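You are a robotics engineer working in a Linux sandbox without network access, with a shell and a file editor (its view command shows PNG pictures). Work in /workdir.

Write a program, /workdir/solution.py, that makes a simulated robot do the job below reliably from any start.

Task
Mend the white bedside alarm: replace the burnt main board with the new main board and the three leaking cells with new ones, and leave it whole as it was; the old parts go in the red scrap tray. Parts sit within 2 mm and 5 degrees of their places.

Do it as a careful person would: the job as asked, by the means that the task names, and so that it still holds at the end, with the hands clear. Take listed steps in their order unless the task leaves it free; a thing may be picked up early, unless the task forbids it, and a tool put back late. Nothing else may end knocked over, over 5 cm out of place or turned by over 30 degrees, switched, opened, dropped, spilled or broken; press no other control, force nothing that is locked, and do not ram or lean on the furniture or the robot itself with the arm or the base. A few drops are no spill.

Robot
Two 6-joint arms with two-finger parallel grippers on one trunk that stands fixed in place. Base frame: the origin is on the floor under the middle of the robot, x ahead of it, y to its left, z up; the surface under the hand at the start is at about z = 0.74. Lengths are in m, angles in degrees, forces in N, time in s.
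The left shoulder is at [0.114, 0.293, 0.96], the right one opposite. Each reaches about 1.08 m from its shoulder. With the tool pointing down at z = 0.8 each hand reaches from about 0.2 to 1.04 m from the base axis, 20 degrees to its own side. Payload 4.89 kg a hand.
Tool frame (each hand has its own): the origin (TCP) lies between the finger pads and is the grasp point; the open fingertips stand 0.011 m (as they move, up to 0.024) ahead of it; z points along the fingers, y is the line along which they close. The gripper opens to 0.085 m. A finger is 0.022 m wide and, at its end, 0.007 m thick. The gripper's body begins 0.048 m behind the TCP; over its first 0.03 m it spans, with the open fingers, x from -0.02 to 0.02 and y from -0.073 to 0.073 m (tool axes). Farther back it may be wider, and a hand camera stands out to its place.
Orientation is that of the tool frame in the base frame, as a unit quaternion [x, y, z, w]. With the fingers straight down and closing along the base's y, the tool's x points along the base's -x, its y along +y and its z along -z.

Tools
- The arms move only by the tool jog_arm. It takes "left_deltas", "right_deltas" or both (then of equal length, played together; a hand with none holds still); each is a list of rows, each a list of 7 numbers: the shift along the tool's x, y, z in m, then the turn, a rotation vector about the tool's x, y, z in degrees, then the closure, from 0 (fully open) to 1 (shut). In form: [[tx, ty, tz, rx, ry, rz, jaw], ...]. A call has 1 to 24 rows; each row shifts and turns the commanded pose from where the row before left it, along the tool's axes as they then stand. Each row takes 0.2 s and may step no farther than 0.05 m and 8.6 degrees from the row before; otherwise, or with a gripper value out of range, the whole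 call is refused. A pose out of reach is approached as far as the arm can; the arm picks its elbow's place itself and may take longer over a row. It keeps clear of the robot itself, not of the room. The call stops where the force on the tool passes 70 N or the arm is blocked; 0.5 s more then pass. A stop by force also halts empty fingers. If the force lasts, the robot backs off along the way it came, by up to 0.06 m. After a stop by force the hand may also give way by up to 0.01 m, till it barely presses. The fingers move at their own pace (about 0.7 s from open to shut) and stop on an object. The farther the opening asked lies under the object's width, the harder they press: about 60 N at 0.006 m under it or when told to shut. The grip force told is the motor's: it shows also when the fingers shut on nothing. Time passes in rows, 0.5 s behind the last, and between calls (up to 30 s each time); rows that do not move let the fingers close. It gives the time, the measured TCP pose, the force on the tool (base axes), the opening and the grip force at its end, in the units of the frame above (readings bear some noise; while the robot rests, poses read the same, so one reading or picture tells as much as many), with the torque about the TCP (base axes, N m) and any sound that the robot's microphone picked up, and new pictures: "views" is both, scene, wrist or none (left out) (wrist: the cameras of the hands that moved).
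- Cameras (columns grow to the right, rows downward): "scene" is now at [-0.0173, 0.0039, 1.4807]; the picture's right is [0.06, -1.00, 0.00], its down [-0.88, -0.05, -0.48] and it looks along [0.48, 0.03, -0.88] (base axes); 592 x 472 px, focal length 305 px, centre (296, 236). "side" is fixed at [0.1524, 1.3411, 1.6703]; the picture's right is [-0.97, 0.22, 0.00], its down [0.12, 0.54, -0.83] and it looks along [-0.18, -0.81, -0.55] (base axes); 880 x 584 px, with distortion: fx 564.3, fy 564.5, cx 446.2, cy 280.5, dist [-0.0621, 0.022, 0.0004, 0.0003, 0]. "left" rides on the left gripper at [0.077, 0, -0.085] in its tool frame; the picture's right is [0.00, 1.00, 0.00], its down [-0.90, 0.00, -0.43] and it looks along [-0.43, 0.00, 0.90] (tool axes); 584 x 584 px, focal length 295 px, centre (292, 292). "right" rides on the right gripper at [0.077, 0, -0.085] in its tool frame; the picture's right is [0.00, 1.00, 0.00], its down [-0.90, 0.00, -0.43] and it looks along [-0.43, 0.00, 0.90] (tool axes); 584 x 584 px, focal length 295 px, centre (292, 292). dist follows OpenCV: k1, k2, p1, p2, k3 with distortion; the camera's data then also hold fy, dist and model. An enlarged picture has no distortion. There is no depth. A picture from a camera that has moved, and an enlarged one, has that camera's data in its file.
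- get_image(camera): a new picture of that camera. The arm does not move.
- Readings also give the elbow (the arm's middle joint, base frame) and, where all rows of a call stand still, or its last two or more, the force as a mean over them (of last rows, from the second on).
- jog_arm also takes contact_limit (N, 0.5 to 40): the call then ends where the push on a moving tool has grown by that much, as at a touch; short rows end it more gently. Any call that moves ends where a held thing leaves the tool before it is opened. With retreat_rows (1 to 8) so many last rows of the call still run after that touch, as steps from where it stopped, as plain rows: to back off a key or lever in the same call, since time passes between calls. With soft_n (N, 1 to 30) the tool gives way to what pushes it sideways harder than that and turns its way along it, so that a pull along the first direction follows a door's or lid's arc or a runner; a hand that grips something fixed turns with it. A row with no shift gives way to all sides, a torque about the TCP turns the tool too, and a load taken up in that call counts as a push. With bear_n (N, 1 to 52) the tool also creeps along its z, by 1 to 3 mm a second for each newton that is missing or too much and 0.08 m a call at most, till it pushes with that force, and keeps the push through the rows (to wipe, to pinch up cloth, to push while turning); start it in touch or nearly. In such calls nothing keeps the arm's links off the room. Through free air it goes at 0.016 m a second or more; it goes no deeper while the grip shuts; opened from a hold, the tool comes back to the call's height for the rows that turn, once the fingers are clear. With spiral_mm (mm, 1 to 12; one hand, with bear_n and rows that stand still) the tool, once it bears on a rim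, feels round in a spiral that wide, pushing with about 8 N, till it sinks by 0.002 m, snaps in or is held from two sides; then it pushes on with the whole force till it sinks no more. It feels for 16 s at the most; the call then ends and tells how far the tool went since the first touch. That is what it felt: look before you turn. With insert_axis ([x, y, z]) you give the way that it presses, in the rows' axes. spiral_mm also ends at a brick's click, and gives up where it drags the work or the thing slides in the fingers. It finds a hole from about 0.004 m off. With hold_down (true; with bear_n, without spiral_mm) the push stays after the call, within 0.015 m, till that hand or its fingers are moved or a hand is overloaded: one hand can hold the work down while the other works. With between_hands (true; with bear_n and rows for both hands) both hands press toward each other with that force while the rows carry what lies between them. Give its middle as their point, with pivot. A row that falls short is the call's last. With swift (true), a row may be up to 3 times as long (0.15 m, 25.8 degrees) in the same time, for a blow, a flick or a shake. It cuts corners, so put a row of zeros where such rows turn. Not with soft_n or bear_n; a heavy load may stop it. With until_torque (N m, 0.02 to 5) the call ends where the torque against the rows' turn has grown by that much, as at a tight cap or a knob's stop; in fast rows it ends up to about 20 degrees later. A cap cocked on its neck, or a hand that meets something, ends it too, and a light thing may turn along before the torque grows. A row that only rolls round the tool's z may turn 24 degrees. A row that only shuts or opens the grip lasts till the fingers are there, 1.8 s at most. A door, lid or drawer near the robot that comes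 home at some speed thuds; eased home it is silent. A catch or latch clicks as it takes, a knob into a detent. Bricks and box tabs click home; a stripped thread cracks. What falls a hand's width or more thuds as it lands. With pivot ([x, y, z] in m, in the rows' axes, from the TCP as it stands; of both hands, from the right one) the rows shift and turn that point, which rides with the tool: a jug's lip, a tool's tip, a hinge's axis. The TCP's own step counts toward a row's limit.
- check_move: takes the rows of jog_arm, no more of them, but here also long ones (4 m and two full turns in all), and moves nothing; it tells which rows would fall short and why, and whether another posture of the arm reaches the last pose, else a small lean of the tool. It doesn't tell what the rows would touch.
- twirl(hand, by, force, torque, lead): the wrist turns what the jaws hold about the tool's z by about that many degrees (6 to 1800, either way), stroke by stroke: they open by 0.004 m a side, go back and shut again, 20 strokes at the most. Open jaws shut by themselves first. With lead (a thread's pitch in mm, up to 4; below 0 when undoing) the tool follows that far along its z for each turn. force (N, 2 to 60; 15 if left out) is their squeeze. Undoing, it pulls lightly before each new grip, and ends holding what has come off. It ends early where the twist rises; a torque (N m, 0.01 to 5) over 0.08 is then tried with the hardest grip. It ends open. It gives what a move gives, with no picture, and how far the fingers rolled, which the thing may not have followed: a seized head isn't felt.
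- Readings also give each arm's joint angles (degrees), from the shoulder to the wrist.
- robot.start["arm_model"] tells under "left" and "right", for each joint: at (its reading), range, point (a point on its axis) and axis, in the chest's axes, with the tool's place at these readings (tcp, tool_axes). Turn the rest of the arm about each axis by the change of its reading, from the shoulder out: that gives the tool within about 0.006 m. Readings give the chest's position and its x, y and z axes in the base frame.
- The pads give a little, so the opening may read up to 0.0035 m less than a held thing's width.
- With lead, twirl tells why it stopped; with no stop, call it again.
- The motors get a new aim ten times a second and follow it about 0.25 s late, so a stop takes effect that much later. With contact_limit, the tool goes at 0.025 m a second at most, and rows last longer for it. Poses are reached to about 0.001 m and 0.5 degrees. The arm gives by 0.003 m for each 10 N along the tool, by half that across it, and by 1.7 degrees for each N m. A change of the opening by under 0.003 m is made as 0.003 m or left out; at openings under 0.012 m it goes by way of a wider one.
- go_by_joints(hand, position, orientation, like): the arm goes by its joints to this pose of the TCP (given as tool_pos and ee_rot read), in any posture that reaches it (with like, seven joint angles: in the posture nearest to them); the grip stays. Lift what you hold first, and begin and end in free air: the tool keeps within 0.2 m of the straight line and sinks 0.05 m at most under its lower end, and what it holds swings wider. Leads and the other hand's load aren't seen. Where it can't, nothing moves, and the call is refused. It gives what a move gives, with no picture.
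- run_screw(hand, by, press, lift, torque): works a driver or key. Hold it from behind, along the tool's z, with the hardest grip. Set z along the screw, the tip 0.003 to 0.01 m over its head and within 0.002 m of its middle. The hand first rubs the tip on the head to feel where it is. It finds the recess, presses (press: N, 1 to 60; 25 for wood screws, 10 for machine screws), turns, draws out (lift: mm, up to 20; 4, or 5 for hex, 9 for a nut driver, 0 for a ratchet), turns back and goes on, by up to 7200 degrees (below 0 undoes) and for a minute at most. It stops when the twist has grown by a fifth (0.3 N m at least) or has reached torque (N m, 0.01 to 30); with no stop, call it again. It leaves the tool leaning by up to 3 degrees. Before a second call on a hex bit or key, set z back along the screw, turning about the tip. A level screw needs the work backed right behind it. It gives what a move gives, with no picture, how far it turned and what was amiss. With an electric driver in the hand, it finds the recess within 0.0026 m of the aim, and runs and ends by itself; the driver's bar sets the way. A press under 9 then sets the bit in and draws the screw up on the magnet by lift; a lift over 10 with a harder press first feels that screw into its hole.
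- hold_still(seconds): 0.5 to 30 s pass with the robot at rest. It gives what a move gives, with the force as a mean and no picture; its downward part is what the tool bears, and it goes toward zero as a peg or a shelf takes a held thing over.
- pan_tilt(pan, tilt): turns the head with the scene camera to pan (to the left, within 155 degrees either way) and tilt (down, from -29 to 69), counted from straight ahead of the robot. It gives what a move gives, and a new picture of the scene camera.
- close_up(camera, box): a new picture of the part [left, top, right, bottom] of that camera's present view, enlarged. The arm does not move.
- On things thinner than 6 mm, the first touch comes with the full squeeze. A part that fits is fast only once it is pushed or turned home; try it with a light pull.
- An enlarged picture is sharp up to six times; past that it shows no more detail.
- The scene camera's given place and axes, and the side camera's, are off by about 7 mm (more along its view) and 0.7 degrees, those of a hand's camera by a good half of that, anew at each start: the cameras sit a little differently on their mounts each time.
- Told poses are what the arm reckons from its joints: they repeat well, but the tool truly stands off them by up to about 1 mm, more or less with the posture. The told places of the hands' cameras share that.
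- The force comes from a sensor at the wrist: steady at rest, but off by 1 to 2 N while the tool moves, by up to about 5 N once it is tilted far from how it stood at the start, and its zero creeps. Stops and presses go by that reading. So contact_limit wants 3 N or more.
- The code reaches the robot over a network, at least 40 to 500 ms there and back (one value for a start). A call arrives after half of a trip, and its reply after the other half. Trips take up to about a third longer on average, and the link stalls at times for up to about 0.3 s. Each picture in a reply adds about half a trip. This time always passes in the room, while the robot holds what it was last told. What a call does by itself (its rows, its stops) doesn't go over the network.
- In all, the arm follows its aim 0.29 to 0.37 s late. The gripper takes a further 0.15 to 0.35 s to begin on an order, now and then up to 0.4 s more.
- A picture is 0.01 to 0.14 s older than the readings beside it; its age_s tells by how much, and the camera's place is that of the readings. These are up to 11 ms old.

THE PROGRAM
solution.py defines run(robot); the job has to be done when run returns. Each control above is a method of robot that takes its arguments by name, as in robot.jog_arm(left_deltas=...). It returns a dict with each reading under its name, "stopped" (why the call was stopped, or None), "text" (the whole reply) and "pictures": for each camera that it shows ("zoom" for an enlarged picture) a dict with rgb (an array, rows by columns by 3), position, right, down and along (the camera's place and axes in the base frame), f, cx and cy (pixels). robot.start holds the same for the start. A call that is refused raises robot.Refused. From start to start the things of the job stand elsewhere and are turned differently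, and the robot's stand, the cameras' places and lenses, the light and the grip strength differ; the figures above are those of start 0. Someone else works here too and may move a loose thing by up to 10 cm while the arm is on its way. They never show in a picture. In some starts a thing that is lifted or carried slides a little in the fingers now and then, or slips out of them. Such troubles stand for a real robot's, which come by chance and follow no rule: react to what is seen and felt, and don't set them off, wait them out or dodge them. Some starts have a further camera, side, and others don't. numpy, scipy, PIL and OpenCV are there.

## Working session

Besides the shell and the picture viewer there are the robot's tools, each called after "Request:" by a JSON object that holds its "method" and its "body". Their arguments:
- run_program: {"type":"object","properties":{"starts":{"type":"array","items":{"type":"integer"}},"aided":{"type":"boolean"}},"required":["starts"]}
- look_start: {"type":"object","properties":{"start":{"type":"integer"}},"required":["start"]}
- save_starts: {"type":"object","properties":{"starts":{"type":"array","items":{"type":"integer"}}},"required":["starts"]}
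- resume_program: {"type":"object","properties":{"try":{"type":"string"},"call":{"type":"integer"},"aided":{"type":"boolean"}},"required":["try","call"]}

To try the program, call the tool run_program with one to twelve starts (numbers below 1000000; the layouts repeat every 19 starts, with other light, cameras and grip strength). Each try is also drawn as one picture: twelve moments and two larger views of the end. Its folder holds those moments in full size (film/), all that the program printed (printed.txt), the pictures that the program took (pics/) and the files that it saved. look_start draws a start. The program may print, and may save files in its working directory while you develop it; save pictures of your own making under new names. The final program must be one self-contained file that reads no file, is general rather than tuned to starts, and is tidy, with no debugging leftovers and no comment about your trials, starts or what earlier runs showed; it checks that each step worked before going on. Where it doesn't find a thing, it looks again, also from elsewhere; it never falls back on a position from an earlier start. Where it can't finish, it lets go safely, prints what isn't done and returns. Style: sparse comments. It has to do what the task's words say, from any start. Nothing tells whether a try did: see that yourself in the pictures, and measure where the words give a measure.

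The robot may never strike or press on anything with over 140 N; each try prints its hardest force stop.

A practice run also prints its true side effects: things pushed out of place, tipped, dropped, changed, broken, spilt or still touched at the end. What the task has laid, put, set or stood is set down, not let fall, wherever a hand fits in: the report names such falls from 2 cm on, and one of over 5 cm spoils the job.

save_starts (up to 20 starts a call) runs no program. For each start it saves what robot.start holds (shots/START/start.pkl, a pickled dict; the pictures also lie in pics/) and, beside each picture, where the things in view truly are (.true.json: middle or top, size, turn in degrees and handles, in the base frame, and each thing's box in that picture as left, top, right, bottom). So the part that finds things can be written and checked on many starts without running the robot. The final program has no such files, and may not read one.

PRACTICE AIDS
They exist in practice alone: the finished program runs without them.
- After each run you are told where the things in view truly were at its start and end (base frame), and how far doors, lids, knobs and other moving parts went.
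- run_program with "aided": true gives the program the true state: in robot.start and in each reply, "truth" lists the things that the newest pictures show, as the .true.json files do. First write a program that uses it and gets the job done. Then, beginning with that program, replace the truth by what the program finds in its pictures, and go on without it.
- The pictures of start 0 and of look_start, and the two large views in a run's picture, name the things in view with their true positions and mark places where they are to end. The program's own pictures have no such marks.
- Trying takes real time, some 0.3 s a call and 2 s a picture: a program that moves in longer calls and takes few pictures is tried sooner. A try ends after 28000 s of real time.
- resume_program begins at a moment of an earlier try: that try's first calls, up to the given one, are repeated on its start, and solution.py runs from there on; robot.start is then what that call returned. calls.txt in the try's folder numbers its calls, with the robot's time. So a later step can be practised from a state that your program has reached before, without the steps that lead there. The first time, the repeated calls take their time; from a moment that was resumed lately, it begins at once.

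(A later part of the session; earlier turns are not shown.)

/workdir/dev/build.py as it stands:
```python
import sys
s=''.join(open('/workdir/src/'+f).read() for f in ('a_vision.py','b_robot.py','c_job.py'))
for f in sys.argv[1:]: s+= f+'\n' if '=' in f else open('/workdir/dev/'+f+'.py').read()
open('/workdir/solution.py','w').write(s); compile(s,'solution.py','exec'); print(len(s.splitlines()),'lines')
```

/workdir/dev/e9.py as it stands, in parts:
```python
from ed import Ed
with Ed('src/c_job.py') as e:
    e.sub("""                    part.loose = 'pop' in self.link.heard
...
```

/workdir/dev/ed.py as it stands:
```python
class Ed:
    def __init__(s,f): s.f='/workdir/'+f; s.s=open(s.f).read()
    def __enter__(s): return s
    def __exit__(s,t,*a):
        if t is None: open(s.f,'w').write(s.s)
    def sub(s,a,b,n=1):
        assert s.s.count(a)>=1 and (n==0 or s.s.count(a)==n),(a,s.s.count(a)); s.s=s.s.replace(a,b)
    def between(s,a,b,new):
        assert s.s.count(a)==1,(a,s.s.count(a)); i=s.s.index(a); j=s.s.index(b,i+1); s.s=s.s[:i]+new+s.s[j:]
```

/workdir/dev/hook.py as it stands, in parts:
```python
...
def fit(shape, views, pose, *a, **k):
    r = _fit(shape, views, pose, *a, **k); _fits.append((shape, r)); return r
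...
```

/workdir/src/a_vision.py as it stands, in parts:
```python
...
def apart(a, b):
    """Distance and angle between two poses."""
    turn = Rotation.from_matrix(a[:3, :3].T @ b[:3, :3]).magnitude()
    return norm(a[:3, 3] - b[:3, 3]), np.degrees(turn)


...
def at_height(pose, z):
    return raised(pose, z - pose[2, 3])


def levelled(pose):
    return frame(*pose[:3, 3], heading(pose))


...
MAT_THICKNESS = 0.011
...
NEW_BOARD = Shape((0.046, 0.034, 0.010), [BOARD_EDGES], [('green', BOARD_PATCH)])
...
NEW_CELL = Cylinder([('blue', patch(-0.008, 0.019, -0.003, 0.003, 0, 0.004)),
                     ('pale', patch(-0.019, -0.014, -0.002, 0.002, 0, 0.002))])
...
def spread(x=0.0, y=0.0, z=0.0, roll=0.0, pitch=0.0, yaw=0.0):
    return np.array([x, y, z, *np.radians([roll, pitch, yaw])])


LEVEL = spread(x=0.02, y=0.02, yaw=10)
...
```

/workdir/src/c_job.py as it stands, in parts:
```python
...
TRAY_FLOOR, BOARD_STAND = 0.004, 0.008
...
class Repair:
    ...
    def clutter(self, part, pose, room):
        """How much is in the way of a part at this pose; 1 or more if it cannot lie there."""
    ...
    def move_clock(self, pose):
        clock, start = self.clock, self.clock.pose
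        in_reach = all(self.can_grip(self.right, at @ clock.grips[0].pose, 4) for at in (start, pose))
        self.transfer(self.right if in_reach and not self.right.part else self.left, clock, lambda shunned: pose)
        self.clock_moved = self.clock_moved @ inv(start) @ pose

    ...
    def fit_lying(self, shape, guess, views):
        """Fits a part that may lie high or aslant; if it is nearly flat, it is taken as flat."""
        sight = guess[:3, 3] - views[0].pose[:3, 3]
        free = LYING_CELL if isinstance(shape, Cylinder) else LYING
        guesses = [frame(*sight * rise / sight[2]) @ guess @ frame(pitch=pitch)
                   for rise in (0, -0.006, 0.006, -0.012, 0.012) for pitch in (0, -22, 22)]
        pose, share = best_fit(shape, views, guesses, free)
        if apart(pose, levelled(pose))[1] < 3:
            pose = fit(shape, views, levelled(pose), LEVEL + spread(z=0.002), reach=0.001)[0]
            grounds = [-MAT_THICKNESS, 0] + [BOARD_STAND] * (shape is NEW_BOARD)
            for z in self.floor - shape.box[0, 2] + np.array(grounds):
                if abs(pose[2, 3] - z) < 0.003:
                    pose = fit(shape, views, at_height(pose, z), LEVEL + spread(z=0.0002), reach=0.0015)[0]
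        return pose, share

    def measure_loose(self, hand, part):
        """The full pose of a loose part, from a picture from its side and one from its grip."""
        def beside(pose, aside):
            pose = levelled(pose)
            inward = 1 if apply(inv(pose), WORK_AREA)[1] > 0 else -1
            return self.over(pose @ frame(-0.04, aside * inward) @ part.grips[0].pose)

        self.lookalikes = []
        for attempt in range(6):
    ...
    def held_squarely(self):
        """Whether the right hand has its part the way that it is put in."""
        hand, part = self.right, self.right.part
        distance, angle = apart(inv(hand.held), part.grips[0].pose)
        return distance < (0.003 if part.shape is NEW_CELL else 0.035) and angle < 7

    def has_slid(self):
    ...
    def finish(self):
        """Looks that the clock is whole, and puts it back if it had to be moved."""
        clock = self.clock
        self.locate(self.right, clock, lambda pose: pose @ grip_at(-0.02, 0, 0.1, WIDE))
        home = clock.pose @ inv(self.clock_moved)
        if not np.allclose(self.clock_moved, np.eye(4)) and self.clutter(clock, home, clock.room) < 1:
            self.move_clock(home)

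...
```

```bash
cd /workdir && cat dev/hook.py && cat dev/vt.py && cat dev/last.py && cat dev/ck.py && ls runs | tail -15 && df -h . | tail -1
```

```text
# ---- DEV HOOK (not part of the final program)
import time as _time, pickle as _pickle
_L = {'link': None, 'truth': [], 'depth': 0, 'n': 0}
_LOG = open('log.txt', 'w')
def _p(T): return '(%.4f %.4f %.4f y%.1f p%.1f)' % (*T[:3, 3], heading(T), -np.degrees(np.arcsin(np.clip(T[2, 0], -1, 1))))
def _log(*a):
    k = _L['link']; print('%4d %6.1f' % (_L['n'], k.last['t'] if k else 0), ' ' * _L['depth'], *a, file=_LOG, flush=True)
def _name(shape): return next((k for k, v in globals().items() if v is shape), 'shape')
_call = Link.call
def _c(self, tool, **a):
    _L['link'] = self; _L['n'] += 1; r = _call(self, tool, **a)
    if r.get('truth'): _L['truth'] = r['truth']
    h = [x for x in r['text'].splitlines() if 'heard' in x]
    if h or r.get('stopped'): _log('!', h or '', (r.get('stopped') or '').replace('the force on the tool changed by as much as was asked', 'TOUCH').split('; the commanded')[0][:150])
    return r
Link.call = _c
def _near(P):
    ts = [t for t in _L['truth'] if any(k in t['name'] for k in ('cell', 'clock', 'main', 'lid', 'red scrap'))]
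    if not ts: return ''
    t = min(ts, key=lambda t: norm(np.array(t.get('centre') or t['top']) - P[:3, 3] - [0, 0, .005]))
    return '~ %s %s %s %s' % (t['name'], t.get('centre') or t['top'], t.get('yaw'), t.get('tilt'))
_search, _fit = search, fit
def search(shape, views, guess, radius, turn=180):
    r = _search(shape, views, guess, radius, turn); _log('search', _name(shape), 'r', radius, _p(r[0]), '%.2f' % r[1]); return r
_fits = []
def fit(shape, views, pose, *a, **k):
    r = _fit(shape, views, pose, *a, **k); _fits.append((shape, r)); return r
def _flush():
    if _fits:
        s, r = max(_fits, key=lambda f: f[1][1]); _log('fit', _name(s), _p(r[0]), '%.2f/%.2f' % (r[1], _fits[-1][1][1]), _near(r[0])); _fits.clear()
def _wrap(cls, name, after=None, enter=True):
    f = getattr(cls, name)
    def g(self, *a, **k):
        _flush()
        if enter: _log('>', name, *[x.name if hasattr(x, 'name') else x for x in a if hasattr(x, 'name') or isinstance(x, (str, int))])
        _L['depth'] += 1
        try: r = f(self, *a, **k)
        except Trouble as e: _log('EXC', name, e); raise
        finally: _flush(); _L['depth'] -= 1
        if after: _log('=', name, after(self, r, *a))
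        return r
    setattr(cls, name, g)
def _h(h): return '%s %s F%s w%.4f' % (h.name, _p(h.pose), h.reading('force'), h.width)
for _n in ('survey', 'find', 'pick_up', 'pull_out', 'put_in', 'dropped', 'finish', 'hold_clock', 'part_shell', 'press_on_top'): _wrap(Repair, _n)
_wrap(Repair, 'spot', lambda s, r, h, p: '%s %s %s' % (h.name, p.name, r is not None), False)
_wrap(Repair, 'measure_loose', lambda s, r, h, p: _p(p.pose), False)
_wrap(Repair, 'calibrate', lambda s, r, h: 'floor %.4f bias %.4f mount %s %s clock %s' % (s.floor, h.bias, (h.mount[:3, 3] * 1e3).round(2), Rotation.from_matrix(h.mount[:3, :3]).as_rotvec(degrees=True).round(2), _p(s.clock.pose)))
_fif = fit_in_fingers
def fit_in_fingers(shape, view, pose):
    _flush(); r = _fif(shape, view, pose); _fits.clear(); _log('held sunk %.1f %.2f' % (r[0] * 1e3, r[1]), 'at', _p(pose), _near(pose)); return r
_wrap(Repair, 'has_slid', lambda s, r: 'SLID' if r else 'no', False)
_wrap(Repair, 'held_squarely', lambda s, r: '%s %s' % (r, _mm(inv(s.right.part.grips[0].pose) @ inv(s.right.held))), False)
def _mm(T): return '[%.1f %.1f %.1f y%.1f]' % (*T[:3, 3] * 1e3, heading(T))
_wrap(Repair, 'press_home', lambda s, r, g, *a: '%s off %s' % (r, ((s.right.pose - g)[:3, 3] * 1e3).round(1)), False)
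_wrap(Repair, 'free_place', lambda s, r, *a: _p(r), False)
_wrap(Repair, 'transfer')
_wrap(Hand, 'settle', lambda s, r, g: 'off %s %.2f' % (((s.pose - g)[:3, 3] * 1e3).round(1), apart(s.pose, g)[1]), False)
_wrap(Hand, 'lower', lambda s, r, g, *a: 'gap %.1f side %s %s' % (r * 1e3, ((s.pose - g)[:2, 3] * 1e3).round(1), _h(s)), False)
_wrap(Hand, 'squeeze', lambda s, r, w: '%s %s' % (r, _h(s)), False)
_wrap(Hand, 'shift', lambda s, r, u: '%.1f z%.4f F%s' % (u * 1e3, s.pose[2, 3], s.reading('force')), False)

class _Pk(_pickle.Pickler):
    def persistent_id(self, o):
        if o is _L['link'].robot: return 'robot'
        if isinstance(o, (type, Shape, Cylinder, Grip)) or (isinstance(o, list) and o and isinstance(o[0], Grip)):
            return next((k for k, v in globals().items() if v is o and not k.startswith('_')), None)
def _load(f, robot):
    u = _pickle.Unpickler(open(f, 'rb')); u.persistent_load = lambda k: robot if k == 'robot' else globals()[k]; return u.load()
_VIEWS = []
_photo = Hand.photo
def _ph(self, points=None):
    v = _photo(self, points)
    _VIEWS.append((_L['n'], self.name, v.pose, v.blinds[:], self.pose, self.held if self.part else None, _L['truth'])); return v
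Hand.photo = _ph
RESUME = None
def run(robot):
    if RESUME:
        repair, k0, _L['n'] = _load(RESUME, robot); _L['link'] = repair.link; repair.link.last = robot.start
    else: repair, k0 = Repair(robot), 0
    steps = repair.steps()
    k, setbacks = k0, 0
    try:
        while k < len(steps) and setbacks < 3 and k <= globals().get('LAST', 99):
            if _L['link'] and not setbacks:
                with open('ck%02d.pkl' % k, 'wb') as f: _Pk(f).dump((repair, k, _L['n']))
            try: _log('STEP', k, steps[k][0]); steps[k][1](); k += 1
            except Trouble as trouble:
                print(f'Could not {steps[k][0]}: {trouble}.'); setbacks += 1; repair.withdraw()
    finally: _pickle.dump(_VIEWS, open('views.pkl', 'wb'))
    repair.withdraw(); print('mended' if k == len(steps) else 'NOT DONE')
    print('calls', _L['n'], 't', repair.link.last['t'])
_wrap(Repair, 'pull', lambda s, r: '%s %s | %s' % (r, _h(s.left), _h(s.right)))
_wrap(Repair, 'pull_apart', lambda s, r, *a: '%s %s | %s' % (r, _h(s.left), _h(s.right)))
import sys,json,glob,pickle
from lib import *
from mont import mont
def rundir(run): return sorted(glob.glob(f'/workdir/runs/{run}*'))[0]
def pic(run,n):
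    f=sorted(glob.glob(f'{rundir(run)}/pics/{int(n):03d}_*.png'))[0]
    j=json.load(open(f[:-4]+'.json')); j['rgb']=cv2.imread(f)[...,::-1].copy(); return j
def views(run):
    d=rundir(run); V=pickle.load(open(d+'/views.pkl','rb')); fs=[f for f in sorted(glob.glob(d+'/pics/*.json')) if '000_' not in f and 'true' not in f]; out={}; i=0
    for n,name,pose,blinds,hp,held,truth in V:
        while i<len(fs):
            j=json.load(open(fs[i])); i+=1
            if norm(np.array(j['position'])-pose[:3,3])<0.02: break
        else: break
        out[n]=dict(file=fs[i-1][:-5]+'.png',j=j,pose=pose,blinds=blinds,hand=hp,held=held,truth=truth)
    return out
def get(V,n):
    e=V[n]; j=dict(e['j']); j['rgb']=cv2.imread(e['file'])[...,::-1].copy(); v=View(j,e['blinds']); v.pose=e['pose']; v.raw=j['rgb']; return v
def ortho(v,T,z,x0,x1,y0,y1,res):
    X,Y=np.meshgrid(np.arange(x0,x1,res),np.arange(y1,y0,-res))
    return v.sample(v.pixels(apply(T,np.dstack([X,Y,X*0+z])))[0])
def ruled(v,T,z,x0,x1,y0,y1,res,g=0.01):
    im=ortho(v,T,z,x0,x1,y0,y1,res)[...,::-1].astype(np.uint8).copy()
    for x in np.arange(np.ceil(x0/g)*g,x1,g):
        c=int(round((x-x0)/res)); cv2.line(im,(c,0),(c,12),(0,0,255),1); cv2.putText(im,str(round(x*1e3)),(c+2,22),0,.35,(0,0,255))
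        for y in np.arange(np.ceil(y0/g)*g,y1,g): cv2.circle(im,(c,int(round((y1-y)/res))),1,(255,0,255),-1)
    for y in np.arange(np.ceil(y0/g)*g,y1,g):
        r=int(round((y1-y)/res)); cv2.line(im,(0,r),(12,r),(0,0,255),1); cv2.putText(im,str(round(y*1e3)),(14,r+4),0,.35,(0,0,255))
    return im
def draw(v,S,T,col=(0,255,0),im=None,k=1):
    im=cv2.resize(v.rgb[...,::-1].astype(np.uint8),None,fx=k,fy=k,interpolation=cv2.INTER_CUBIC) if im is None else im
    s=placed(T,S.edges(apply(inv(T),v.pose[:3,3]))); vis=v.shows(s[:,:3])
    for p,ok in zip(v.pixels(s[:,:3])[0],vis): cv2.circle(im,tuple(np.round(((p+.5)*k-.5)*8).astype(int)),10,col if ok else (0,0,255),-1,cv2.LINE_AA,3)
    return im
from vt import *
# the bay as seen just before the lid goes on, rectified
ims=[];labs=[]
for d in sorted(glob.glob('/workdir/runs/'+sys.argv[1]+'*'),key=lambda d:int(d.split('start')[-1])):
    run=d.split('/')[-1]; L=open(d+'/log.txt').read().splitlines(); V=views(run)
    k=[i for i,l in enumerate(L) if 'STEP 12' in l]
    if not k: continue
    import re
    m=[re.search(r'^ *(\d+) .* fit OPEN_BAY \((\S+) (\S+) (\S+) y(\S+) ',l) for l in L[k[0]:]]; m=[x for x in m if x][-1]
    if int(m[1]) not in V: continue
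    v=get(V,int(m[1])); im=ortho(v,frame(*map(float,m.groups()[1:])),0.033,-0.08,0.08,-0.045,0.045,0.0004)[...,::-1]
    im=np.clip(im*200/np.percentile(im,97),0,255).astype(np.uint8).copy(); cv2.putText(im,run,(3,14),0,.5,(0,0,255)); ims.append(im)
while len(ims)%3: ims.append(ims[0]*0)
cv2.imwrite('/workdir/pics/a.png',np.vstack([np.hstack(ims[i:i+3]) for i in range(0,len(ims),3)]))
import sys,pickle,os,glob
os.chdir('/tmp')
src=''.join(open('/workdir/src/'+f).read() for f in ('a_vision.py','b_robot.py','c_job.py'))
exec(src)
class _U(pickle.Unpickler):
    def find_class(s,m,n): return globals()[n] if n in globals() and not m.startswith('numpy') else super().find_class(m,n)
    def persistent_load(s,k): return None if k=='robot' else globals()[k]
def ck(run,k): return _U(open(sorted(glob.glob(f'/workdir/runs/{run}*'))[0]+'/ck%02d.pkl'%k,'rb')).load()[0]
def P(T): return '(%.4f %.4f %.4f y%.1f)' % (*T[:3, 3], heading(T))
037_start35
038_start35
039_start35
040_start35
041_start35
042_start38
042_start39
042_start40
042_start41
042_start42
042_start43
042_start44
042_start45
042_start46
042_start47
/dev/vda        252G  8.7G   73G  11% /
```

```bash
cd /workdir/dev && cat > /tmp/e.py <<'EOF'
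import sys; sys.path.insert(0,'/workdir/dev')
from ed import Ed
with Ed('src/c_job.py') as e:
    e.between("        if apart(pose, levelled(pose))[1] < 3:\n","    def measure_loose",
'''        flat, flat_share, _ = fit(shape, views, levelled(pose), LEVEL + spread(z=0.002), reach=0.001)
        if apart(pose, levelled(pose))[1] > (8 if flat_share > share - 0.05 else 3):
            return pose, share
        grounds = [-MAT_THICKNESS, 0] + [BOARD_STAND] * (shape is NEW_BOARD)
        for z in self.floor - shape.box[0, 2] + np.array(grounds):
            if abs(flat[2, 3] - z) < 0.003:
                flat = fit(shape, views, at_height(flat, z), LEVEL + spread(z=0.0002), reach=0.0015)[0]
        return flat, share

''')
    e.sub("""        return distance < (0.003 if part.shape is NEW_CELL else 0.035) and angle < 7
""","""        return distance < (0.003 if part.shape is NEW_CELL else 0.035) and angle < 3.5
""")
    e.sub("self.clutter(clock, home, clock.room) < 1:\n            self.move_clock(home)","self.clutter(clock, home, (0.075, 0.035)) < 1:\n            self.move_clock(home)")
EOF
python3 /tmp/e.py; grep -h "held_squarely" ../runs/042*/log.txt ../runs/03[0-9]*/log.txt | awk '{print $5,$6,$7,$8,$9}' | sort | uniq -c | sort -rn | head -40; grep -n "STEP" ../runs/042_start47/log.txt
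```

```text
      2 True [0.3 0.0 -0.2 y0.1]
      2 True [-0.3 0.1 -0.2 y-0.1]
      2 True [-0.3 -0.0 -0.3 y0.1]
      2 True [-0.2 0.1 -1.3 y0.1]
      2 True [-0.2 -0.1 -0.0 y-0.1]
      2 True [-0.1 -0.0 -0.6 y0.0]
      1 True [0.7 0.1 -0.3 y0.0]
      1 True [0.7 -0.1 -0.5 y0.4]
      1 True [0.6 0.1 0.2 y0.1]
      1 True [0.6 0.1 -0.2 y-0.2]
      1 True [0.6 0.1 -0.0 y-0.5]
      1 True [0.6 0.0 -0.3 y0.1]
      1 True [0.6 -0.0 0.1 y-0.3]
      1 True [0.5 -0.1 -0.1 y0.0]
      1 True [0.5 -0.0 -0.6 y-0.4]
      1 True [0.5 -0.0 -0.4 y0.0]
      1 True [0.4 0.2 -0.4 y-0.1]
      1 True [0.4 0.1 0.1 y-0.1]
      1 True [0.4 0.1 -0.0 y0.2]
      1 True [0.4 0.0 -0.3 y0.3]
      1 True [0.4 -0.1 -0.5 y-0.1]
      1 True [0.4 -0.1 -0.2 y0.2]
      1 True [0.4 -0.0 0.1 y0.0]
      1 True [0.4 -0.0 -0.7 y-0.3]
      1 True [0.3 0.0 0.4 y-0.2]
      1 True [0.3 0.0 -0.3 y0.2]
      1 True [0.3 0.0 -0.3 y-0.0]
      1 True [0.3 0.0 -0.2 y0.2]
      1 True [0.3 0.0 -0.1 y0.1]
      1 True [0.3 -0.1 0.0 y-0.2]
      1 True [0.3 -0.1 -0.9 y0.3]
      1 True [0.3 -0.1 -0.6 y0.0]
      1 True [0.3 -0.1 -0.2 y0.1]
      1 True [0.3 -0.0 -0.5 y-0.1]
      1 True [0.3 -0.0 -0.2 y-0.0]
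      1 True [0.3 -0.0 -0.1 y-0.1]
      1 True [0.2 0.1 0.4 y0.1]
      1 True [0.2 0.1 0.2 y-0.2]
      1 True [0.2 0.1 -0.3 y-0.2]
      1 True [0.2 0.1 -0.2 y-0.2]
1:   0    0.0  STEP 0 find the parts
23:  40   80.0  STEP 1 take off the lid
48:  64  133.4  STEP 2 scrap old cell 1
73:  87  178.6  STEP 3 scrap old cell 2
92: 105  208.2  STEP 4 scrap old cell 3
111: 122  236.8  STEP 5 take off the back shell
132: 151  302.2  STEP 6 scrap the burnt board
158: 176  351.4  STEP 7 fit the new board
186: 205  397.6  STEP 8 fit the back shell
214: 230  436.2  STEP 9 fit new cell 1
251: 268  511.2  STEP 10 fit new cell 2
278: 291  547.1  STEP 11 fit new cell 3
328: 344  625.1  STEP 12 fit the lid
356: 368  660.7  STEP 13 check the clock
361: 370  662.0  STEP 14 check the tray
```

```bash
cd /workdir && python3 dev/build.py hook "RESUME='/workdir/runs/042_start47/ck11.pkl'"
```

```text
1676 lines
```

Request:
{"method": "resume_program", "body": {"try": "042_start47", "call": 291, "aided": true}}

```text
start 47: the program ran to its end; ended at 665 s after 77 calls; force stops 0; side effects: none; picture: runs/043_start47/film.png
truly, at the start (base frame, m): clock front case middle [0.376, 0.032, 0.759], turned -111.0 degrees; new main board middle [0.341, -0.132, 0.764], turned -91.0 degrees; clock back shell middle [0.374, 0.033, 0.775], turned -111.0 degrees; new cell middle [0.266, -0.219, 0.756], turned 25.0 degrees; new cell middle [0.249, -0.114, 0.753], turned 97.0 degrees; new cell middle [0.309, -0.294, 0.756], turned 20.0 degrees; battery bay lid middle [0.369, 0.02, 0.785], turned -111.0 degrees; red scrap tray top [0.49, -0.199, 0.755], turned -91.0 degrees; scrap tray middle [0.49, -0.199, 0.764], turned -91.0 degrees; folded grey t-shirt middle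 [0.664, -0.541, 0.769], turned -89.0 degrees; leaflet middle [0.807, 0.135, 0.873], turned -71.0 degrees; folded grey t-shirt middle [0.681, -0.536, 0.749], turned -91.0 degrees; project board middle [0.419, 0.007, 0.75], turned -91.0 degrees
truly, at the end (base frame, m): clock front case middle [0.381, 0.032, 0.759], turned -110.0 degrees; new main board middle [0.387, 0.053, 0.767], turned -110.0 degrees; clock back shell middle [0.38, 0.033, 0.775], turned -110.0 degrees; new cell middle [0.375, 0.02, 0.785], turned -110.0 degrees; new cell middle [0.383, 0.042, 0.785], turned -111.0 degrees; new cell middle [0.367, -0.003, 0.784], turned -111.0 degrees; battery bay lid middle [0.375, 0.02, 0.785], turned -110.0 degrees; burnt main board middle [0.49, -0.245, 0.76], turned -180.0 degrees; leaking cell middle [0.49, -0.199, 0.76], turned -92.0 degrees; leaking cell middle [0.493, -0.165, 0.76], turned -92.0 degrees; leaking cell middle [0.492, -0.143, 0.76], turned -91.0 degrees; red scrap tray top [0.49, -0.199, 0.755], turned -91.0 degrees; banana plug middle [0.416, 0.648, 0.746], turned 180.0 degrees; banana plug middle [0.454, 0.648, 0.746], turned 180.0 degrees; banana plug middle [0.374, 0.648, 0.746], turned 180.0 degrees; banana plug middle [0.336, 0.648, 0.746], turned -180.0 degrees
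mended
calls 368 t 665.5
```

```bash
cd /workdir && cat runs/043_start47/log.txt | cut -c1-200 | head -60; python3 dev/build.py hook
```

```text
 291  547.1  STEP 11 fit new cell 3
 291  547.1  > put_in new cell 3 20
 291  547.1   > pick_up right new cell 3
 295  555.2      search NEW_CELL r 0.018 (0.2431 -0.1134 0.7540 y1.2 p-0.0) 0.62
 295  555.2     = spot right new cell 3 True
 298  559.0     fit NEW_CELL (0.2577 -0.1120 0.7573 y-171.2 p22.1) 0.81/0.38 ~ new cell [0.247, -0.114, 0.753] 98.0 22
 299  559.0      search NEW_CELL r 0.018 (0.2431 -0.1134 0.7540 y4.2 p-0.0) 0.62
 299  559.0     = spot right new cell 3 True
 302  562.6     fit NEW_CELL (0.2445 -0.1140 0.7526 y8.1 p-7.1) 0.82/0.47 ~ new cell [0.247, -0.114, 0.753] 98.0 22
 303  562.6      search NEW_CELL r 0.018 (0.2479 -0.1134 0.7540 y1.2 p-0.0) 0.61
 303  562.6     = spot right new cell 3 True
 305  564.3     fit NEW_CELL (0.2479 -0.1135 0.7532 y8.8 p-22.1) 0.98/0.54 ~ new cell [0.247, -0.114, 0.753] 98.0 22
 305  564.3    = measure_loose (0.2479 -0.1135 0.7532 y8.8 p-22.1)
 307  569.7     !  stopped in row 16 (right hand): TOUCH
 307  569.7    = lower gap 1.7 side [-0.5  0.4] right (0.2474 -0.1131 0.7753 y8.6 p0.3) F[0.1, -0.9, 0.7] w0.0168
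 308  571.0    = settle off [-0.5  0.6  0.4] 0.52
 309  572.3    = squeeze True right (0.2474 -0.1129 0.7764 y8.6 p0.3) F[-0.3, -0.3, 0.7] w0.0104
 310  574.2   = held_squarely False [8.3 1.2 -1.2 y-1.0]
 310  574.2   > transfer right new cell 3
 310  574.2    = free_place (0.2932 -0.0676 0.7559 y-110.1 p0.0)
 312  583.2     !  stopped in row 14 (right hand): TOUCH
 312  583.2    = lower gap 12.7 side [ 0.3 -0.2] right (0.2894 -0.0752 0.7782 y-109.6 p22.4) F[-1.3, -1.1, 2.5] w0.0104
 315  588.4   > pick_up right new cell 3
 318  591.0      search NEW_CELL r 0.018 (0.2924 -0.0668 0.7559 y-113.1 p0.0) 0.83
 318  591.0     = spot right new cell 3 True
 320  592.7     fit NEW_CELL (0.2928 -0.0676 0.7566 y-110.4 p-1.0) 1.00/1.00 ~ new cell [0.293, -0.067, 0.756] -21.0 0
 320  592.7    = measure_loose (0.2928 -0.0673 0.7560 y-110.7 p-0.0)
 322  598.2    = lower gap 0.0 side [-0.5  0.3] right (0.2923 -0.0670 0.7754 y-110.8 p-0.2) F[0.2, -1.2, 0.9] w0.0168
 324  600.8    = settle off [ 0.4  0.2 -0. ] 0.19
 325  602.8    = squeeze True right (0.2932 -0.0672 0.7764 y-110.8 p0.5) F[-0.7, -1.9, 0.5] w0.0101
 326  604.5   = held_squarely True [-0.2 -0.0 0.0 y0.1]
 328  608.0    search OPEN_BAY r 0.015 (0.3748 0.0365 0.7506 y-111.6 p0.0) 0.44
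 328  608.0    fit OPEN_BAY (0.3810 0.0345 0.7506 y-110.2 p-0.0) 1.00/0.72 ~ clock front case [0.382, 0.034, 0.759] -110.0 0
 328  608.0   = spot right clock True
 329  608.0    held sunk -0.0 0.94 at (0.3845 0.0457 0.7989 y160.1 p0.0) ~ new cell [0.385, 0.045, 0.799] -110.0 1
 329  608.0   = has_slid no
 330  610.0    = settle off [-0.4 -0.5  0.5] 0.34
 331  611.5     !  stopped in row 4 (right hand): TOUCH
 331  611.5    = lower gap 4.7 side [0.1 0.1] right (0.3839 0.0436 0.8087 y159.4 p0.4) F[-0.1, -1.5, -0.5] w0.0101
 332  612.7    = shift -3.0 z0.8087 F[-1.1, -2.1, 5.0]
 333  614.0     ! ['heard: snap'] 
 333  614.0    = shift -3.0 z0.8054 F[-1.3, -2.3, 4.0]
 334  615.3    = shift 1.0 z0.8052 F[-1.1, -2.0, 2.7]
 334  615.3   = press_home True off [ 0.  -0.1  1.2]
 337  619.4  STEP 12 fit the lid
 337  619.4  > put_in lid 45
 337  619.4   > pick_up right lid
 340  625.0      search LID r 0.018 (0.4710 -0.0289 0.7506 y-88.8 p0.0) 0.91
 340  625.0     = spot right lid True
 342  626.8     fit LID (0.4707 -0.0285 0.7516 y-88.8 p-0.8) 1.00/1.00 ~ battery bay lid [0.471, -0.028, 0.758] -89.0 0
 342  626.8    = measure_loose (0.4707 -0.0283 0.7509 y-88.9 p-0.0)
 343  631.0    = lower gap 0.0 side [0.4 0.1] right (0.4711 -0.0282 0.7759 y-89.2 p-0.1) F[0.2, -0.3, 1.0] w0.0692
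 344  632.3    = settle off [ 0.4 -0.  -0.3] 0.27
 345  633.6    = squeeze True right (0.4711 -0.0283 0.7751 y-89.2 p-0.1) F[0.5, -0.1, 0.9] w0.0552
 346  635.3   = held_squarely True [0.0 -0.0 0.2 y0.2]
 348  637.4    search OPEN_BAY r 0.015 (0.3802 0.0329 0.7506 y-110.2 p0.0) 0.26
 348  637.4    fit OPEN_BAY (0.3799 0.0328 0.7506 y-110.0 p-0.0) 1.00/0.63 ~ clock front case [0.382, 0.032, 0.759] -110.0 0
 348  637.4   = spot right clock True
 350  639.5    held sunk -0.2 0.91 at (0.3743 0.0194 0.7944 y-110.4 p0.0) ~ battery bay lid [0.374, 0.019, 0.802] -110.0 0
 350  639.5   = has_slid no
1675 lines
```

Request:
{"method": "run_program", "body": {"starts": [48,49,50,51,52,53,54,55,56], "aided": true}}

```text
start 48: the program ran to its end; ended at 630 s after 320 calls; force stops 0; side effects: none; picture: runs/044_start48/film.png
truly, at the start (base frame, m): clock front case middle [0.503, 0.149, 0.759], turned -122.0 degrees; new main board middle [0.501, 0.022, 0.764], turned -90.0 degrees; clock back shell middle [0.501, 0.15, 0.775], turned -122.0 degrees; new cell middle [0.377, -0.075, 0.745], turned -9.0 degrees; new cell middle [0.456, -0.023, 0.756], turned 179.0 degrees; new cell middle [0.464, -0.141, 0.756], turned 175.0 degrees; battery bay lid middle [0.494, 0.138, 0.785], turned -122.0 degrees; red scrap tray top [0.651, -0.043, 0.755], turned -90.0 degrees; scrap tray middle [0.651, -0.043, 0.764], turned -90.0 degrees; teal t-shirt middle [0.744, 0.687, 0.776], its own corners (two of the hem, then the upper outer ends) [[0.689, 0.642, 0.741], [0.726, 0.758, 0.741], [0.667, 0.687, 0.744], [0.768, 0.607, 0.741]], the middle of its top edge [0.703, 0.607, 0.762], 14% lying open; project board middle [0.577, 0.162, 0.75], turned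 -90.0 degrees
truly, at the end (base frame, m): clock front case middle [0.515, 0.151, 0.759], turned -124.0 degrees; new main board middle [0.526, 0.17, 0.767], turned -124.0 degrees; clock back shell middle [0.513, 0.152, 0.775], turned -125.0 degrees; new cell middle [0.492, 0.121, 0.784], turned -125.0 degrees; new cell middle [0.505, 0.14, 0.785], turned -124.0 degrees; new cell middle [0.519, 0.16, 0.785], turned -125.0 degrees; battery bay lid middle [0.505, 0.14, 0.785], turned -125.0 degrees; burnt main board middle [0.654, -0.091, 0.76], turned -180.0 degrees; leaking cell middle [0.651, -0.038, 0.76], turned -90.0 degrees; leaking cell middle [0.651, -0.013, 0.76], turned -90.0 degrees; leaking cell middle [0.651, 0.01, 0.76], turned -91.0 degrees; red scrap tray top [0.651, -0.043, 0.755], turned -90.0 degrees; jack plug middle [0.406, -0.453, 0.746], turned 0.0 degrees; jack plug middle [0.444, -0.453, 0.746], turned 0.0 degrees; banana plug middle [0.486, -0.452, 0.746], turned 0.0 degrees; banana plug middle [0.524, -0.452, 0.746], turned 0.0 degrees
mended
calls 320 t 630.0

start 49: the program ran to its end; ended at 819 s after 385 calls; force stops 0; side effects: none; picture: runs/044_start49/film.png
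truly, at the start (base frame, m): clock front case middle [0.525, 0.193, 0.759], turned -109.0 degrees; new main board middle [0.39, -0.017, 0.764], turned -90.0 degrees; clock back shell middle [0.524, 0.193, 0.775], turned -109.0 degrees; new cell middle [0.322, -0.051, 0.756], turned 103.0 degrees; new cell middle [0.535, 0.047, 0.756], turned -150.0 degrees; new cell middle [0.431, -0.206, 0.745], turned 84.0 degrees; battery bay lid middle [0.519, 0.18, 0.785], turned -109.0 degrees; red scrap tray top [0.54, -0.082, 0.755], turned -90.0 degrees; scrap tray middle [0.54, -0.082, 0.764], turned -90.0 degrees; project board middle [0.465, 0.123, 0.75], turned -90.0 degrees; leaflet middle [0.842, 0.069, 0.873], turned -107.0 degrees; teal t-shirt middle [0.644, 0.637, 0.776], its own corners (two of the hem, then the upper outer ends) [[0.589, 0.592, 0.741], [0.626, 0.708, 0.741], [0.567, 0.637, 0.744], [0.668, 0.557, 0.741]], the middle of its top edge [0.603, 0.557, 0.762], 14% lying open; folded grey t-shirt middle [0.714, -0.441, 0.769], turned -89.0 degrees
truly, at the end (base frame, m): clock front case middle [0.534, 0.199, 0.759], turned -108.0 degrees; new main board middle [0.539, 0.22, 0.767], turned -108.0 degrees; clock back shell middle [0.532, 0.199, 0.775], turned -108.0 degrees; new cell middle [0.535, 0.209, 0.784], turned -108.0 degrees; new cell middle [0.528, 0.186, 0.784], turned -108.0 degrees; new cell middle [0.52, 0.163, 0.784], turned -108.0 degrees; battery bay lid middle [0.528, 0.186, 0.785], turned -108.0 degrees; burnt main board middle [0.54, -0.128, 0.76], turned 179.0 degrees; leaking cell middle [0.541, -0.076, 0.76], turned -91.0 degrees; leaking cell middle [0.54, -0.046, 0.76], turned -91.0 degrees; leaking cell middle [0.542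, -0.025, 0.76], turned -91.0 degrees; red scrap tray top [0.54, -0.082, 0.755], turned -90.0 degrees; banana plug middle [0.424, 0.748, 0.746], turned 180.0 degrees; banana plug middle [0.386, 0.748, 0.746], turned -180.0 degrees; banana plug middle [0.424, -0.502, 0.746], turned 0.0 degrees; banana plug middle [0.466, 0.748, 0.746], turned 180.0 degrees
mended
calls 385 t 818.4

start 50: the program ran to its end; ended at 743 s after 356 calls; force stops 0; side effects: none; picture: runs/044_start50/film.png
truly, at the start (base frame, m): clock front case middle [0.387, 0.168, 0.759], turned -134.0 degrees; new main board middle [0.344, -0.054, 0.764], turned -91.0 degrees; clock back shell middle [0.386, 0.169, 0.775], turned -134.0 degrees; new cell middle [0.268, -0.058, 0.756], turned -54.0 degrees; new cell middle [0.248, -0.226, 0.753], turned 87.0 degrees; new cell middle [0.315, -0.243, 0.753], turned 16.0 degrees; battery bay lid middle [0.376, 0.159, 0.785], turned -134.0 degrees; red scrap tray top [0.496, -0.045, 0.755], turned 139.0 degrees; teal t-shirt middle [0.594, 0.587, 0.776], its own corners (two of the hem, then the upper outer ends) [[0.539, 0.542, 0.741], [0.576, 0.658, 0.741], [0.517, 0.587, 0.744], [0.618, 0.507, 0.741]], the middle of its top edge [0.553, 0.507, 0.762], 14% lying open; leaflet middle [0.745, 0.201, 0.873], turned -89.0 degrees; scrap tray middle [0.496, -0.045, 0.764], turned 139.0 degrees; project board middle [0.422, 0.084, 0.75], turned -91.0 degrees; banana plug middle [0.454, 0.698, 0.746], turned 180.0 degrees; banana plug middle [0.416, 0.698, 0.746], turned 180.0 degrees; banana plug middle [0.374, 0.698, 0.746], turned 180.0 degrees
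truly, at the end (base frame, m): clock front case middle [0.397, 0.169, 0.759], turned -134.0 degrees; new main board middle [0.411, 0.187, 0.767], turned -134.0 degrees; clock back shell middle [0.395, 0.171, 0.775], turned -134.0 degrees; new cell middle [0.386, 0.161, 0.784], turned -134.0 degrees; new cell middle [0.369, 0.143, 0.785], turned -134.0 degrees; new cell middle [0.402, 0.178, 0.784], turned -134.0 degrees; battery bay lid middle [0.386, 0.161, 0.785], turned -134.0 degrees; burnt main board middle [0.46, -0.014, 0.76], turned -131.0 degrees; leaking cell middle [0.498, -0.046, 0.76], turned -40.0 degrees; leaking cell middle [0.517, -0.062, 0.76], turned -40.0 degrees; leaking cell middle [0.541, -0.082, 0.76], turned -42.0 degrees; red scrap tray top [0.496, -0.045, 0.755], turned 139.0 degrees; teal t-shirt middle [0.594, 0.587, 0.776], its own corners (two of the hem, then the upper outer ends) [[0.539, 0.542, 0.741], [0.576, 0.658, 0.741], [0.517, 0.587, 0.744], [0.618, 0.507, 0.741]], the middle of its top edge [0.553, 0.507, 0.762], 14% lying open; banana plug middle [0.416, 0.698, 0.746], turned 180.0 degrees; banana plug middle [0.454, 0.698, 0.746], turned 180.0 degrees; banana plug middle [0.374, 0.698, 0.746], turned 180.0 degrees
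mended
calls 356 t 743.1

start 51: the program ran to its end; ended at 745 s after 352 calls; force stops 0; side effects: none; picture: runs/044_start51/film.png
truly, at the start (base frame, m): clock front case middle [0.529, 0.151, 0.759], turned -68.0 degrees; new main board middle [0.372, -0.087, 0.764], turned -88.0 degrees; clock back shell middle [0.527, 0.15, 0.775], turned -68.0 degrees; new cell middle [0.329, -0.164, 0.756], turned 30.0 degrees; new cell middle [0.437, 0.023, 0.756], turned -163.0 degrees; new cell middle [0.318, -0.246, 0.756], turned 134.0 degrees; battery bay lid middle [0.532, 0.137, 0.785], turned -68.0 degrees; red scrap tray top [0.524, -0.148, 0.755], turned -88.0 degrees; scrap tray middle [0.524, -0.148, 0.764], turned -88.0 degrees; teal t-shirt middle [0.594, 0.587, 0.776], its own corners (two of the hem, then the upper outer ends) [[0.539, 0.542, 0.741], [0.576, 0.658, 0.741], [0.517, 0.587, 0.744], [0.618, 0.507, 0.741]], the middle of its top edge [0.553, 0.507, 0.762], 14% lying open; leaflet middle [0.779, 0.107, 0.873], turned -96.0 degrees; project board middle [0.443, 0.055, 0.75], turned -88.0 degrees
truly, at the end (base frame, m): clock front case middle [0.53, 0.148, 0.759], turned -68.0 degrees; new main board middle [0.52, 0.168, 0.767], turned -68.0 degrees; clock back shell middle [0.529, 0.148, 0.775], turned -68.0 degrees; new cell middle [0.543, 0.112, 0.784], turned -68.0 degrees; new cell middle [0.525, 0.157, 0.784], turned -68.0 degrees; new cell middle [0.534, 0.135, 0.784], turned -68.0 degrees; battery bay lid middle [0.534, 0.135, 0.785], turned -68.0 degrees; burnt main board middle [0.523, -0.196, 0.76], turned 0.0 degrees; leaking cell middle [0.525, -0.146, 0.76], turned 92.0 degrees; leaking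 cell middle [0.523, -0.12, 0.76], turned 92.0 degrees; leaking cell middle [0.522, -0.093, 0.76], turned 92.0 degrees; red scrap tray top [0.524, -0.148, 0.755], turned -88.0 degrees; teal t-shirt middle [0.594, 0.587, 0.776], its own corners (two of the hem, then the upper outer ends) [[0.539, 0.542, 0.741], [0.576, 0.658, 0.741], [0.517, 0.587, 0.744], [0.618, 0.507, 0.741]], the middle of its top edge [0.553, 0.507, 0.762], 14% lying open; banana plug middle [0.416, 0.698, 0.746], turned 180.0 degrees; banana plug middle [0.454, 0.698, 0.746], turned 180.0 degrees; banana plug middle [0.374, 0.698, 0.746], turned 180.0 degrees
mended
calls 352 t 745.0

start 52: the program ran to its end; ended at 722 s after 351 calls; force stops 0; side effects: none; picture: runs/044_start52/film.png
truly, at the start (base frame, m): clock front case middle [0.449, 0.279, 0.759], turned -98.0 degrees; new main board middle [0.34, 0.033, 0.764], turned -90.0 degrees; clock back shell middle [0.447, 0.28, 0.775], turned -98.0 degrees; new cell middle [0.391, 0.09, 0.756], turned 151.0 degrees; new cell middle [0.247, -0.057, 0.753], turned 69.0 degrees; new cell middle [0.444, -0.191, 0.745], turned 143.0 degrees; battery bay lid middle [0.445, 0.266, 0.785], turned -98.0 degrees; red scrap tray top [0.49, -0.032, 0.755], turned -90.0 degrees; scrap tray middle [0.49, -0.032, 0.764], turned -90.0 degrees; teal t-shirt middle [0.594, 0.687, 0.776], its own corners (two of the hem, then the upper outer ends) [[0.539, 0.642, 0.741], [0.576, 0.758, 0.741], [0.517, 0.687, 0.744], [0.618, 0.607, 0.741]], the middle of its top edge [0.553, 0.607, 0.762], 14% lying open; leaflet middle [0.803, 0.169, 0.873], turned -83.0 degrees; project board middle [0.415, 0.173, 0.75], turned -90.0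 degrees; banana plug middle [0.454, 0.798, 0.746], turned 180.0 degrees; banana plug middle [0.416, 0.798, 0.746], turned 180.0 degrees; banana plug middle [0.374, 0.798, 0.746], turned 180.0 degrees; banana plug middle [0.336, 0.798, 0.746], turned -180.0 degrees
truly, at the end (base frame, m): clock front case middle [0.45, 0.284, 0.759], turned -97.0 degrees; new main board middle [0.451, 0.306, 0.767], turned -97.0 degrees; clock back shell middle [0.448, 0.284, 0.775], turned -97.0 degrees; new cell middle [0.446, 0.271, 0.784], turned -97.0 degrees; new cell middle [0.443, 0.247, 0.784], turned -97.0 degrees; new cell middle [0.449, 0.294, 0.784], turned -97.0 degrees; battery bay lid middle [0.446, 0.271, 0.785], turned -97.0 degrees; burnt main board middle [0.494, -0.077, 0.76], turned 180.0 degrees; leaking cell middle [0.492, -0.026, 0.76], turned -91.0 degrees; leaking cell middle [0.492, -0.002, 0.76], turned -91.0 degrees; leaking cell middle [0.49, 0.027, 0.76], turned -90.0 degrees; red scrap tray top [0.49, -0.032, 0.755], turned -90.0 degrees; banana plug middle [0.416, -0.452, 0.746], turned 0.0 degrees; banana plug middle [0.454, -0.452, 0.746], turned 0.0 degrees; banana plug middle [0.374, -0.452, 0.746], turned 0.0 degrees; banana plug middle [0.336, -0.452, 0.746], turned 0.0 degrees
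mended
calls 351 t 722.0

start 53: the program ran to its end; ended at 654 s after 353 calls; force stops 0; side effects: none; picture: runs/044_start53/film.png
truly, at the start (base frame, m): clock front case middle [0.656, 0.208, 0.759], turned -105.0 degrees; new main board middle [0.49, -0.017, 0.764], turned -90.0 degrees; clock back shell middle [0.654, 0.209, 0.775], turned -105.0 degrees; new cell middle [0.543, 0.009, 0.756], turned 35.0 degrees; new cell middle [0.433, 0.029, 0.756], turned -57.0 degrees; new cell middle [0.571, -0.245, 0.745], turned 138.0 degrees; battery bay lid middle [0.65, 0.195, 0.785], turned -105.0 degrees; red scrap tray top [0.64, -0.082, 0.755], turned -90.0 degrees; scrap tray middle [0.64, -0.082, 0.764], turned -90.0 degrees; project board middle [0.565, 0.123, 0.75], turned -90.0 degrees; teal t-shirt middle [0.744, 0.637, 0.776], its own corners (two of the hem, then the upper outer ends) [[0.689, 0.592, 0.741], [0.726, 0.708, 0.741], [0.667, 0.637, 0.744], [0.768, 0.557, 0.741]], the middle of its top edge [0.703, 0.557, 0.762], 14% lying open; leaflet middle [0.898, 0.193, 0.873], turned -78.0 degrees
truly, at the end (base frame, m): clock front case middle [0.669, 0.211, 0.759], turned -104.0 degrees; new main board middle [0.673, 0.233, 0.767], turned -104.0 degrees; clock back shell middle [0.667, 0.212, 0.775], turned -104.0 degrees; new cell middle [0.658, 0.175, 0.784], turned -104.0 degrees; new cell middle [0.664, 0.198, 0.784], turned -104.0 degrees; new cell middle [0.67, 0.221, 0.784], turned -104.0 degrees; battery bay lid middle [0.664, 0.198, 0.785], turned -104.0 degrees; burnt main board middle [0.642, -0.131, 0.76], turned 180.0 degrees; leaking cell middle [0.642, -0.075, 0.76], turned -90.0 degrees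; leaking cell middle [0.641, -0.052, 0.76], turned -90.0 degrees; leaking cell middle [0.641, -0.024, 0.76], turned -90.0 degrees; red scrap tray top [0.64, -0.083, 0.755], turned -90.0 degrees; banana plug middle [0.406, 0.748, 0.746], turned -180.0 degrees; banana plug middle [0.444, 0.748, 0.746], turned 180.0 degrees; jack plug middle [0.406, -0.503, 0.746], turned 0.0 degrees; jack plug middle [0.444, -0.503, 0.746], turned 0.0 degrees
mended
calls 353 t 654.3

start 54: the program ran to its end; ended at 815 s after 367 calls; force stops 0; side effects: none; picture: runs/044_start54/film.png
truly, at the start (base frame, m): clock front case middle [0.429, 0.196, 0.759], turned -60.0 degrees; new main board middle [0.39, 0.033, 0.764], turned -90.0 degrees; clock back shell middle [0.427, 0.195, 0.775], turned -60.0 degrees; new cell middle [0.3, -0.118, 0.754], turned 81.0 degrees; new cell middle [0.334, -0.053, 0.756], turned -164.0 degrees; new cell middle [0.41, -0.147, 0.756], turned -140.0 degrees; battery bay lid middle [0.434, 0.183, 0.785], turned -60.0 degrees; red scrap tray top [0.54, -0.032, 0.755], turned -90.0 degrees; teal t-shirt middle [0.643, 0.687, 0.776], its own corners (two of the hem, then the upper outer ends) [[0.588, 0.642, 0.741], [0.626, 0.758, 0.741], [0.567, 0.687, 0.744], [0.668, 0.607, 0.741]], the middle of its top edge [0.603, 0.607, 0.762], 14% lying open; scrap tray middle [0.54, -0.032, 0.764], turned -90.0 degrees; banana plug middle [0.504, 0.798, 0.746], turned -180.0 degrees; banana plug middle [0.466, 0.798, 0.746], turned -180.0 degrees; banana plug middle [0.424, 0.798, 0.746], turned -180.0 degrees; banana plug middle [0.386, 0.798, 0.746], turned -180.0 degrees; banana plug middle [0.344, 0.798, 0.746], turned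 -180.0 degrees; project board middle [0.465, 0.173, 0.75], turned -90.0 degrees
truly, at the end (base frame, m): clock front case middle [0.438, 0.202, 0.759], turned -59.0 degrees; new main board middle [0.425, 0.22, 0.767], turned -59.0 degrees; clock back shell middle [0.436, 0.201, 0.775], turned -59.0 degrees; new cell middle [0.456, 0.169, 0.784], turned -59.0 degrees; new cell middle [0.431, 0.21, 0.784], turned -59.0 degrees; new cell middle [0.443, 0.189, 0.784], turned -59.0 degrees; battery bay lid middle [0.443, 0.189, 0.785], turned -59.0 degrees; burnt main board middle [0.542, -0.078, 0.76], turned 0.0 degrees; leaking cell middle [0.542, -0.038, 0.76], turned -90.0 degrees; leaking cell middle [0.541, 0.001, 0.76], turned 90.0 degrees; leaking cell middle [0.54, 0.04, 0.76], turned -90.0 degrees; red scrap tray top [0.54, -0.032, 0.755], turned -90.0 degrees; banana plug middle [0.424, -0.451, 0.746], turned 0.0 degrees; banana plug middle [0.386, -0.451, 0.746], turned 0.0 degrees; banana plug middle [0.466, -0.451, 0.746], turned 0.0 degrees; jack plug middle [0.344, -0.452, 0.746], turned 0.0 degrees
mended
calls 367 t 814.8

start 55: the program ran to its end; ended at 582 s after 329 calls; force stops 0; side effects: none; picture: runs/044_start55/film.png
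truly, at the start (base frame, m): clock front case middle [0.542, 0.171, 0.759], turned -104.0 degrees; new main board middle [0.39, 0.033, 0.764], turned -90.0 degrees; clock back shell middle [0.54, 0.171, 0.775], turned -104.0 degrees; new cell middle [0.316, -0.019, 0.756], turned -151.0 degrees; new cell middle [0.384, 0.142, 0.756], turned -133.0 degrees; new cell middle [0.41, -0.221, 0.745], turned -113.0 degrees; battery bay lid middle [0.537, 0.158, 0.785], turned -104.0 degrees; red scrap tray top [0.54, -0.032, 0.755], turned -90.0 degrees; project board middle [0.465, 0.173, 0.75], turned -90.0 degrees; scrap tray middle [0.54, -0.032, 0.764], turned -90.0 degrees; leaflet middle [0.816, 0.06, 0.873], turned -82.0 degrees; teal t-shirt middle [0.643, 0.687, 0.776], its own corners (two of the hem, then the upper outer ends) [[0.588, 0.642, 0.741], [0.626, 0.758, 0.741], [0.567, 0.687, 0.744], [0.668, 0.607, 0.741]], the middle of its top edge [0.603, 0.607, 0.762], 14% lying open
truly, at the end (base frame, m): clock front case middle [0.551, 0.173, 0.759], turned -103.0 degrees; new main board middle [0.554, 0.195, 0.767], turned -103.0 degrees; clock back shell middle [0.549, 0.173, 0.775], turned -103.0 degrees; new cell middle [0.546, 0.16, 0.784], turned -103.0 degrees; new cell middle [0.552, 0.183, 0.784], turned -103.0 degrees; new cell middle [0.541, 0.136, 0.784], turned -104.0 degrees; battery bay lid middle [0.546, 0.16, 0.785], turned -103.0 degrees; burnt main board middle [0.542, -0.079, 0.76], turned 180.0 degrees; leaking cell middle [0.541, -0.025, 0.76], turned -90.0 degrees; leaking cell middle [0.541, 0.001, 0.76], turned -90.0 degrees; leaking cell middle [0.539, 0.023, 0.76], turned -90.0 degrees; red scrap tray top [0.54, -0.032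, 0.755], turned -90.0 degrees; banana plug middle [0.424, -0.451, 0.746], turned 0.0 degrees; banana plug middle [0.386, -0.451, 0.746], turned 0.0 degrees; banana plug middle [0.466, -0.451, 0.746], turned 0.0 degrees; jack plug middle [0.344, -0.452, 0.746], turned 0.0 degrees
mended
calls 329 t 581.6

start 56: the program ran to its end; ended at 723 s after 377 calls; force stops 0; side effects: none; picture: runs/044_start56/film.png
truly, at the start (base frame, m): clock front case middle [0.47, 0.218, 0.759], turned -106.0 degrees; new main board middle [0.477, 0.096, 0.764], turned -93.0 degrees; clock back shell middle [0.469, 0.219, 0.775], turned -106.0 degrees; new cell middle [0.521, 0.008, 0.756], turned 162.0 degrees; new cell middle [0.414, -0.005, 0.756], turned -147.0 degrees; new cell middle [0.394, -0.06, 0.756], turned -149.0 degrees; battery bay lid middle [0.465, 0.205, 0.785], turned -106.0 degrees; red scrap tray top [0.653, 0.124, 0.755], turned -162.0 degrees; scrap tray middle [0.653, 0.124, 0.764], turned -162.0 degrees; leaflet middle [0.877, 0.097, 0.873], turned -93.0 degrees; project board middle [0.56, 0.232, 0.75], turned -93.0 degrees; folded grey t-shirt middle [0.764, -0.341, 0.769], turned -89.0 degrees; folded grey t-shirt middle [0.781, -0.336, 0.749], turned -91.0 degrees
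truly, at the end (base frame, m): clock front case middle [0.474, 0.218, 0.759], turned -104.0 degrees; new main board middle [0.478, 0.24, 0.767], turned -104.0 degrees; clock back shell middle [0.472, 0.219, 0.775], turned -104.0 degrees; new cell middle [0.475, 0.229, 0.784], turned -105.0 degrees; new cell middle [0.469, 0.205, 0.784], turned -104.0 degrees; new cell middle [0.463, 0.182, 0.784], turned -104.0 degrees; battery bay lid middle [0.469, 0.205, 0.785], turned -104.0 degrees; burnt main board middle [0.608, 0.108, 0.76], turned -72.0 degrees; leaking cell middle [0.653, 0.125, 0.76], turned 18.0 degrees; leaking cell middle [0.68, 0.134, 0.76], turned 18.0 degrees; leaking cell middle [0.705, 0.142, 0.76], turned 19.0 degrees; red scrap tray top [0.653, 0.124, 0.755], turned -162.0 degrees; jack plug middle [0.394, -0.403, 0.746], turned 0.0 degrees; banana plug middle [0.436, -0.402, 0.746], turned 0.0 degrees; banana plug middle [0.474, -0.402, 0.746], turned 0.0 degrees; jack plug middle [0.356, -0.403, 0.746], turned 0.0 degrees
mended
calls 377 t 722.8
```

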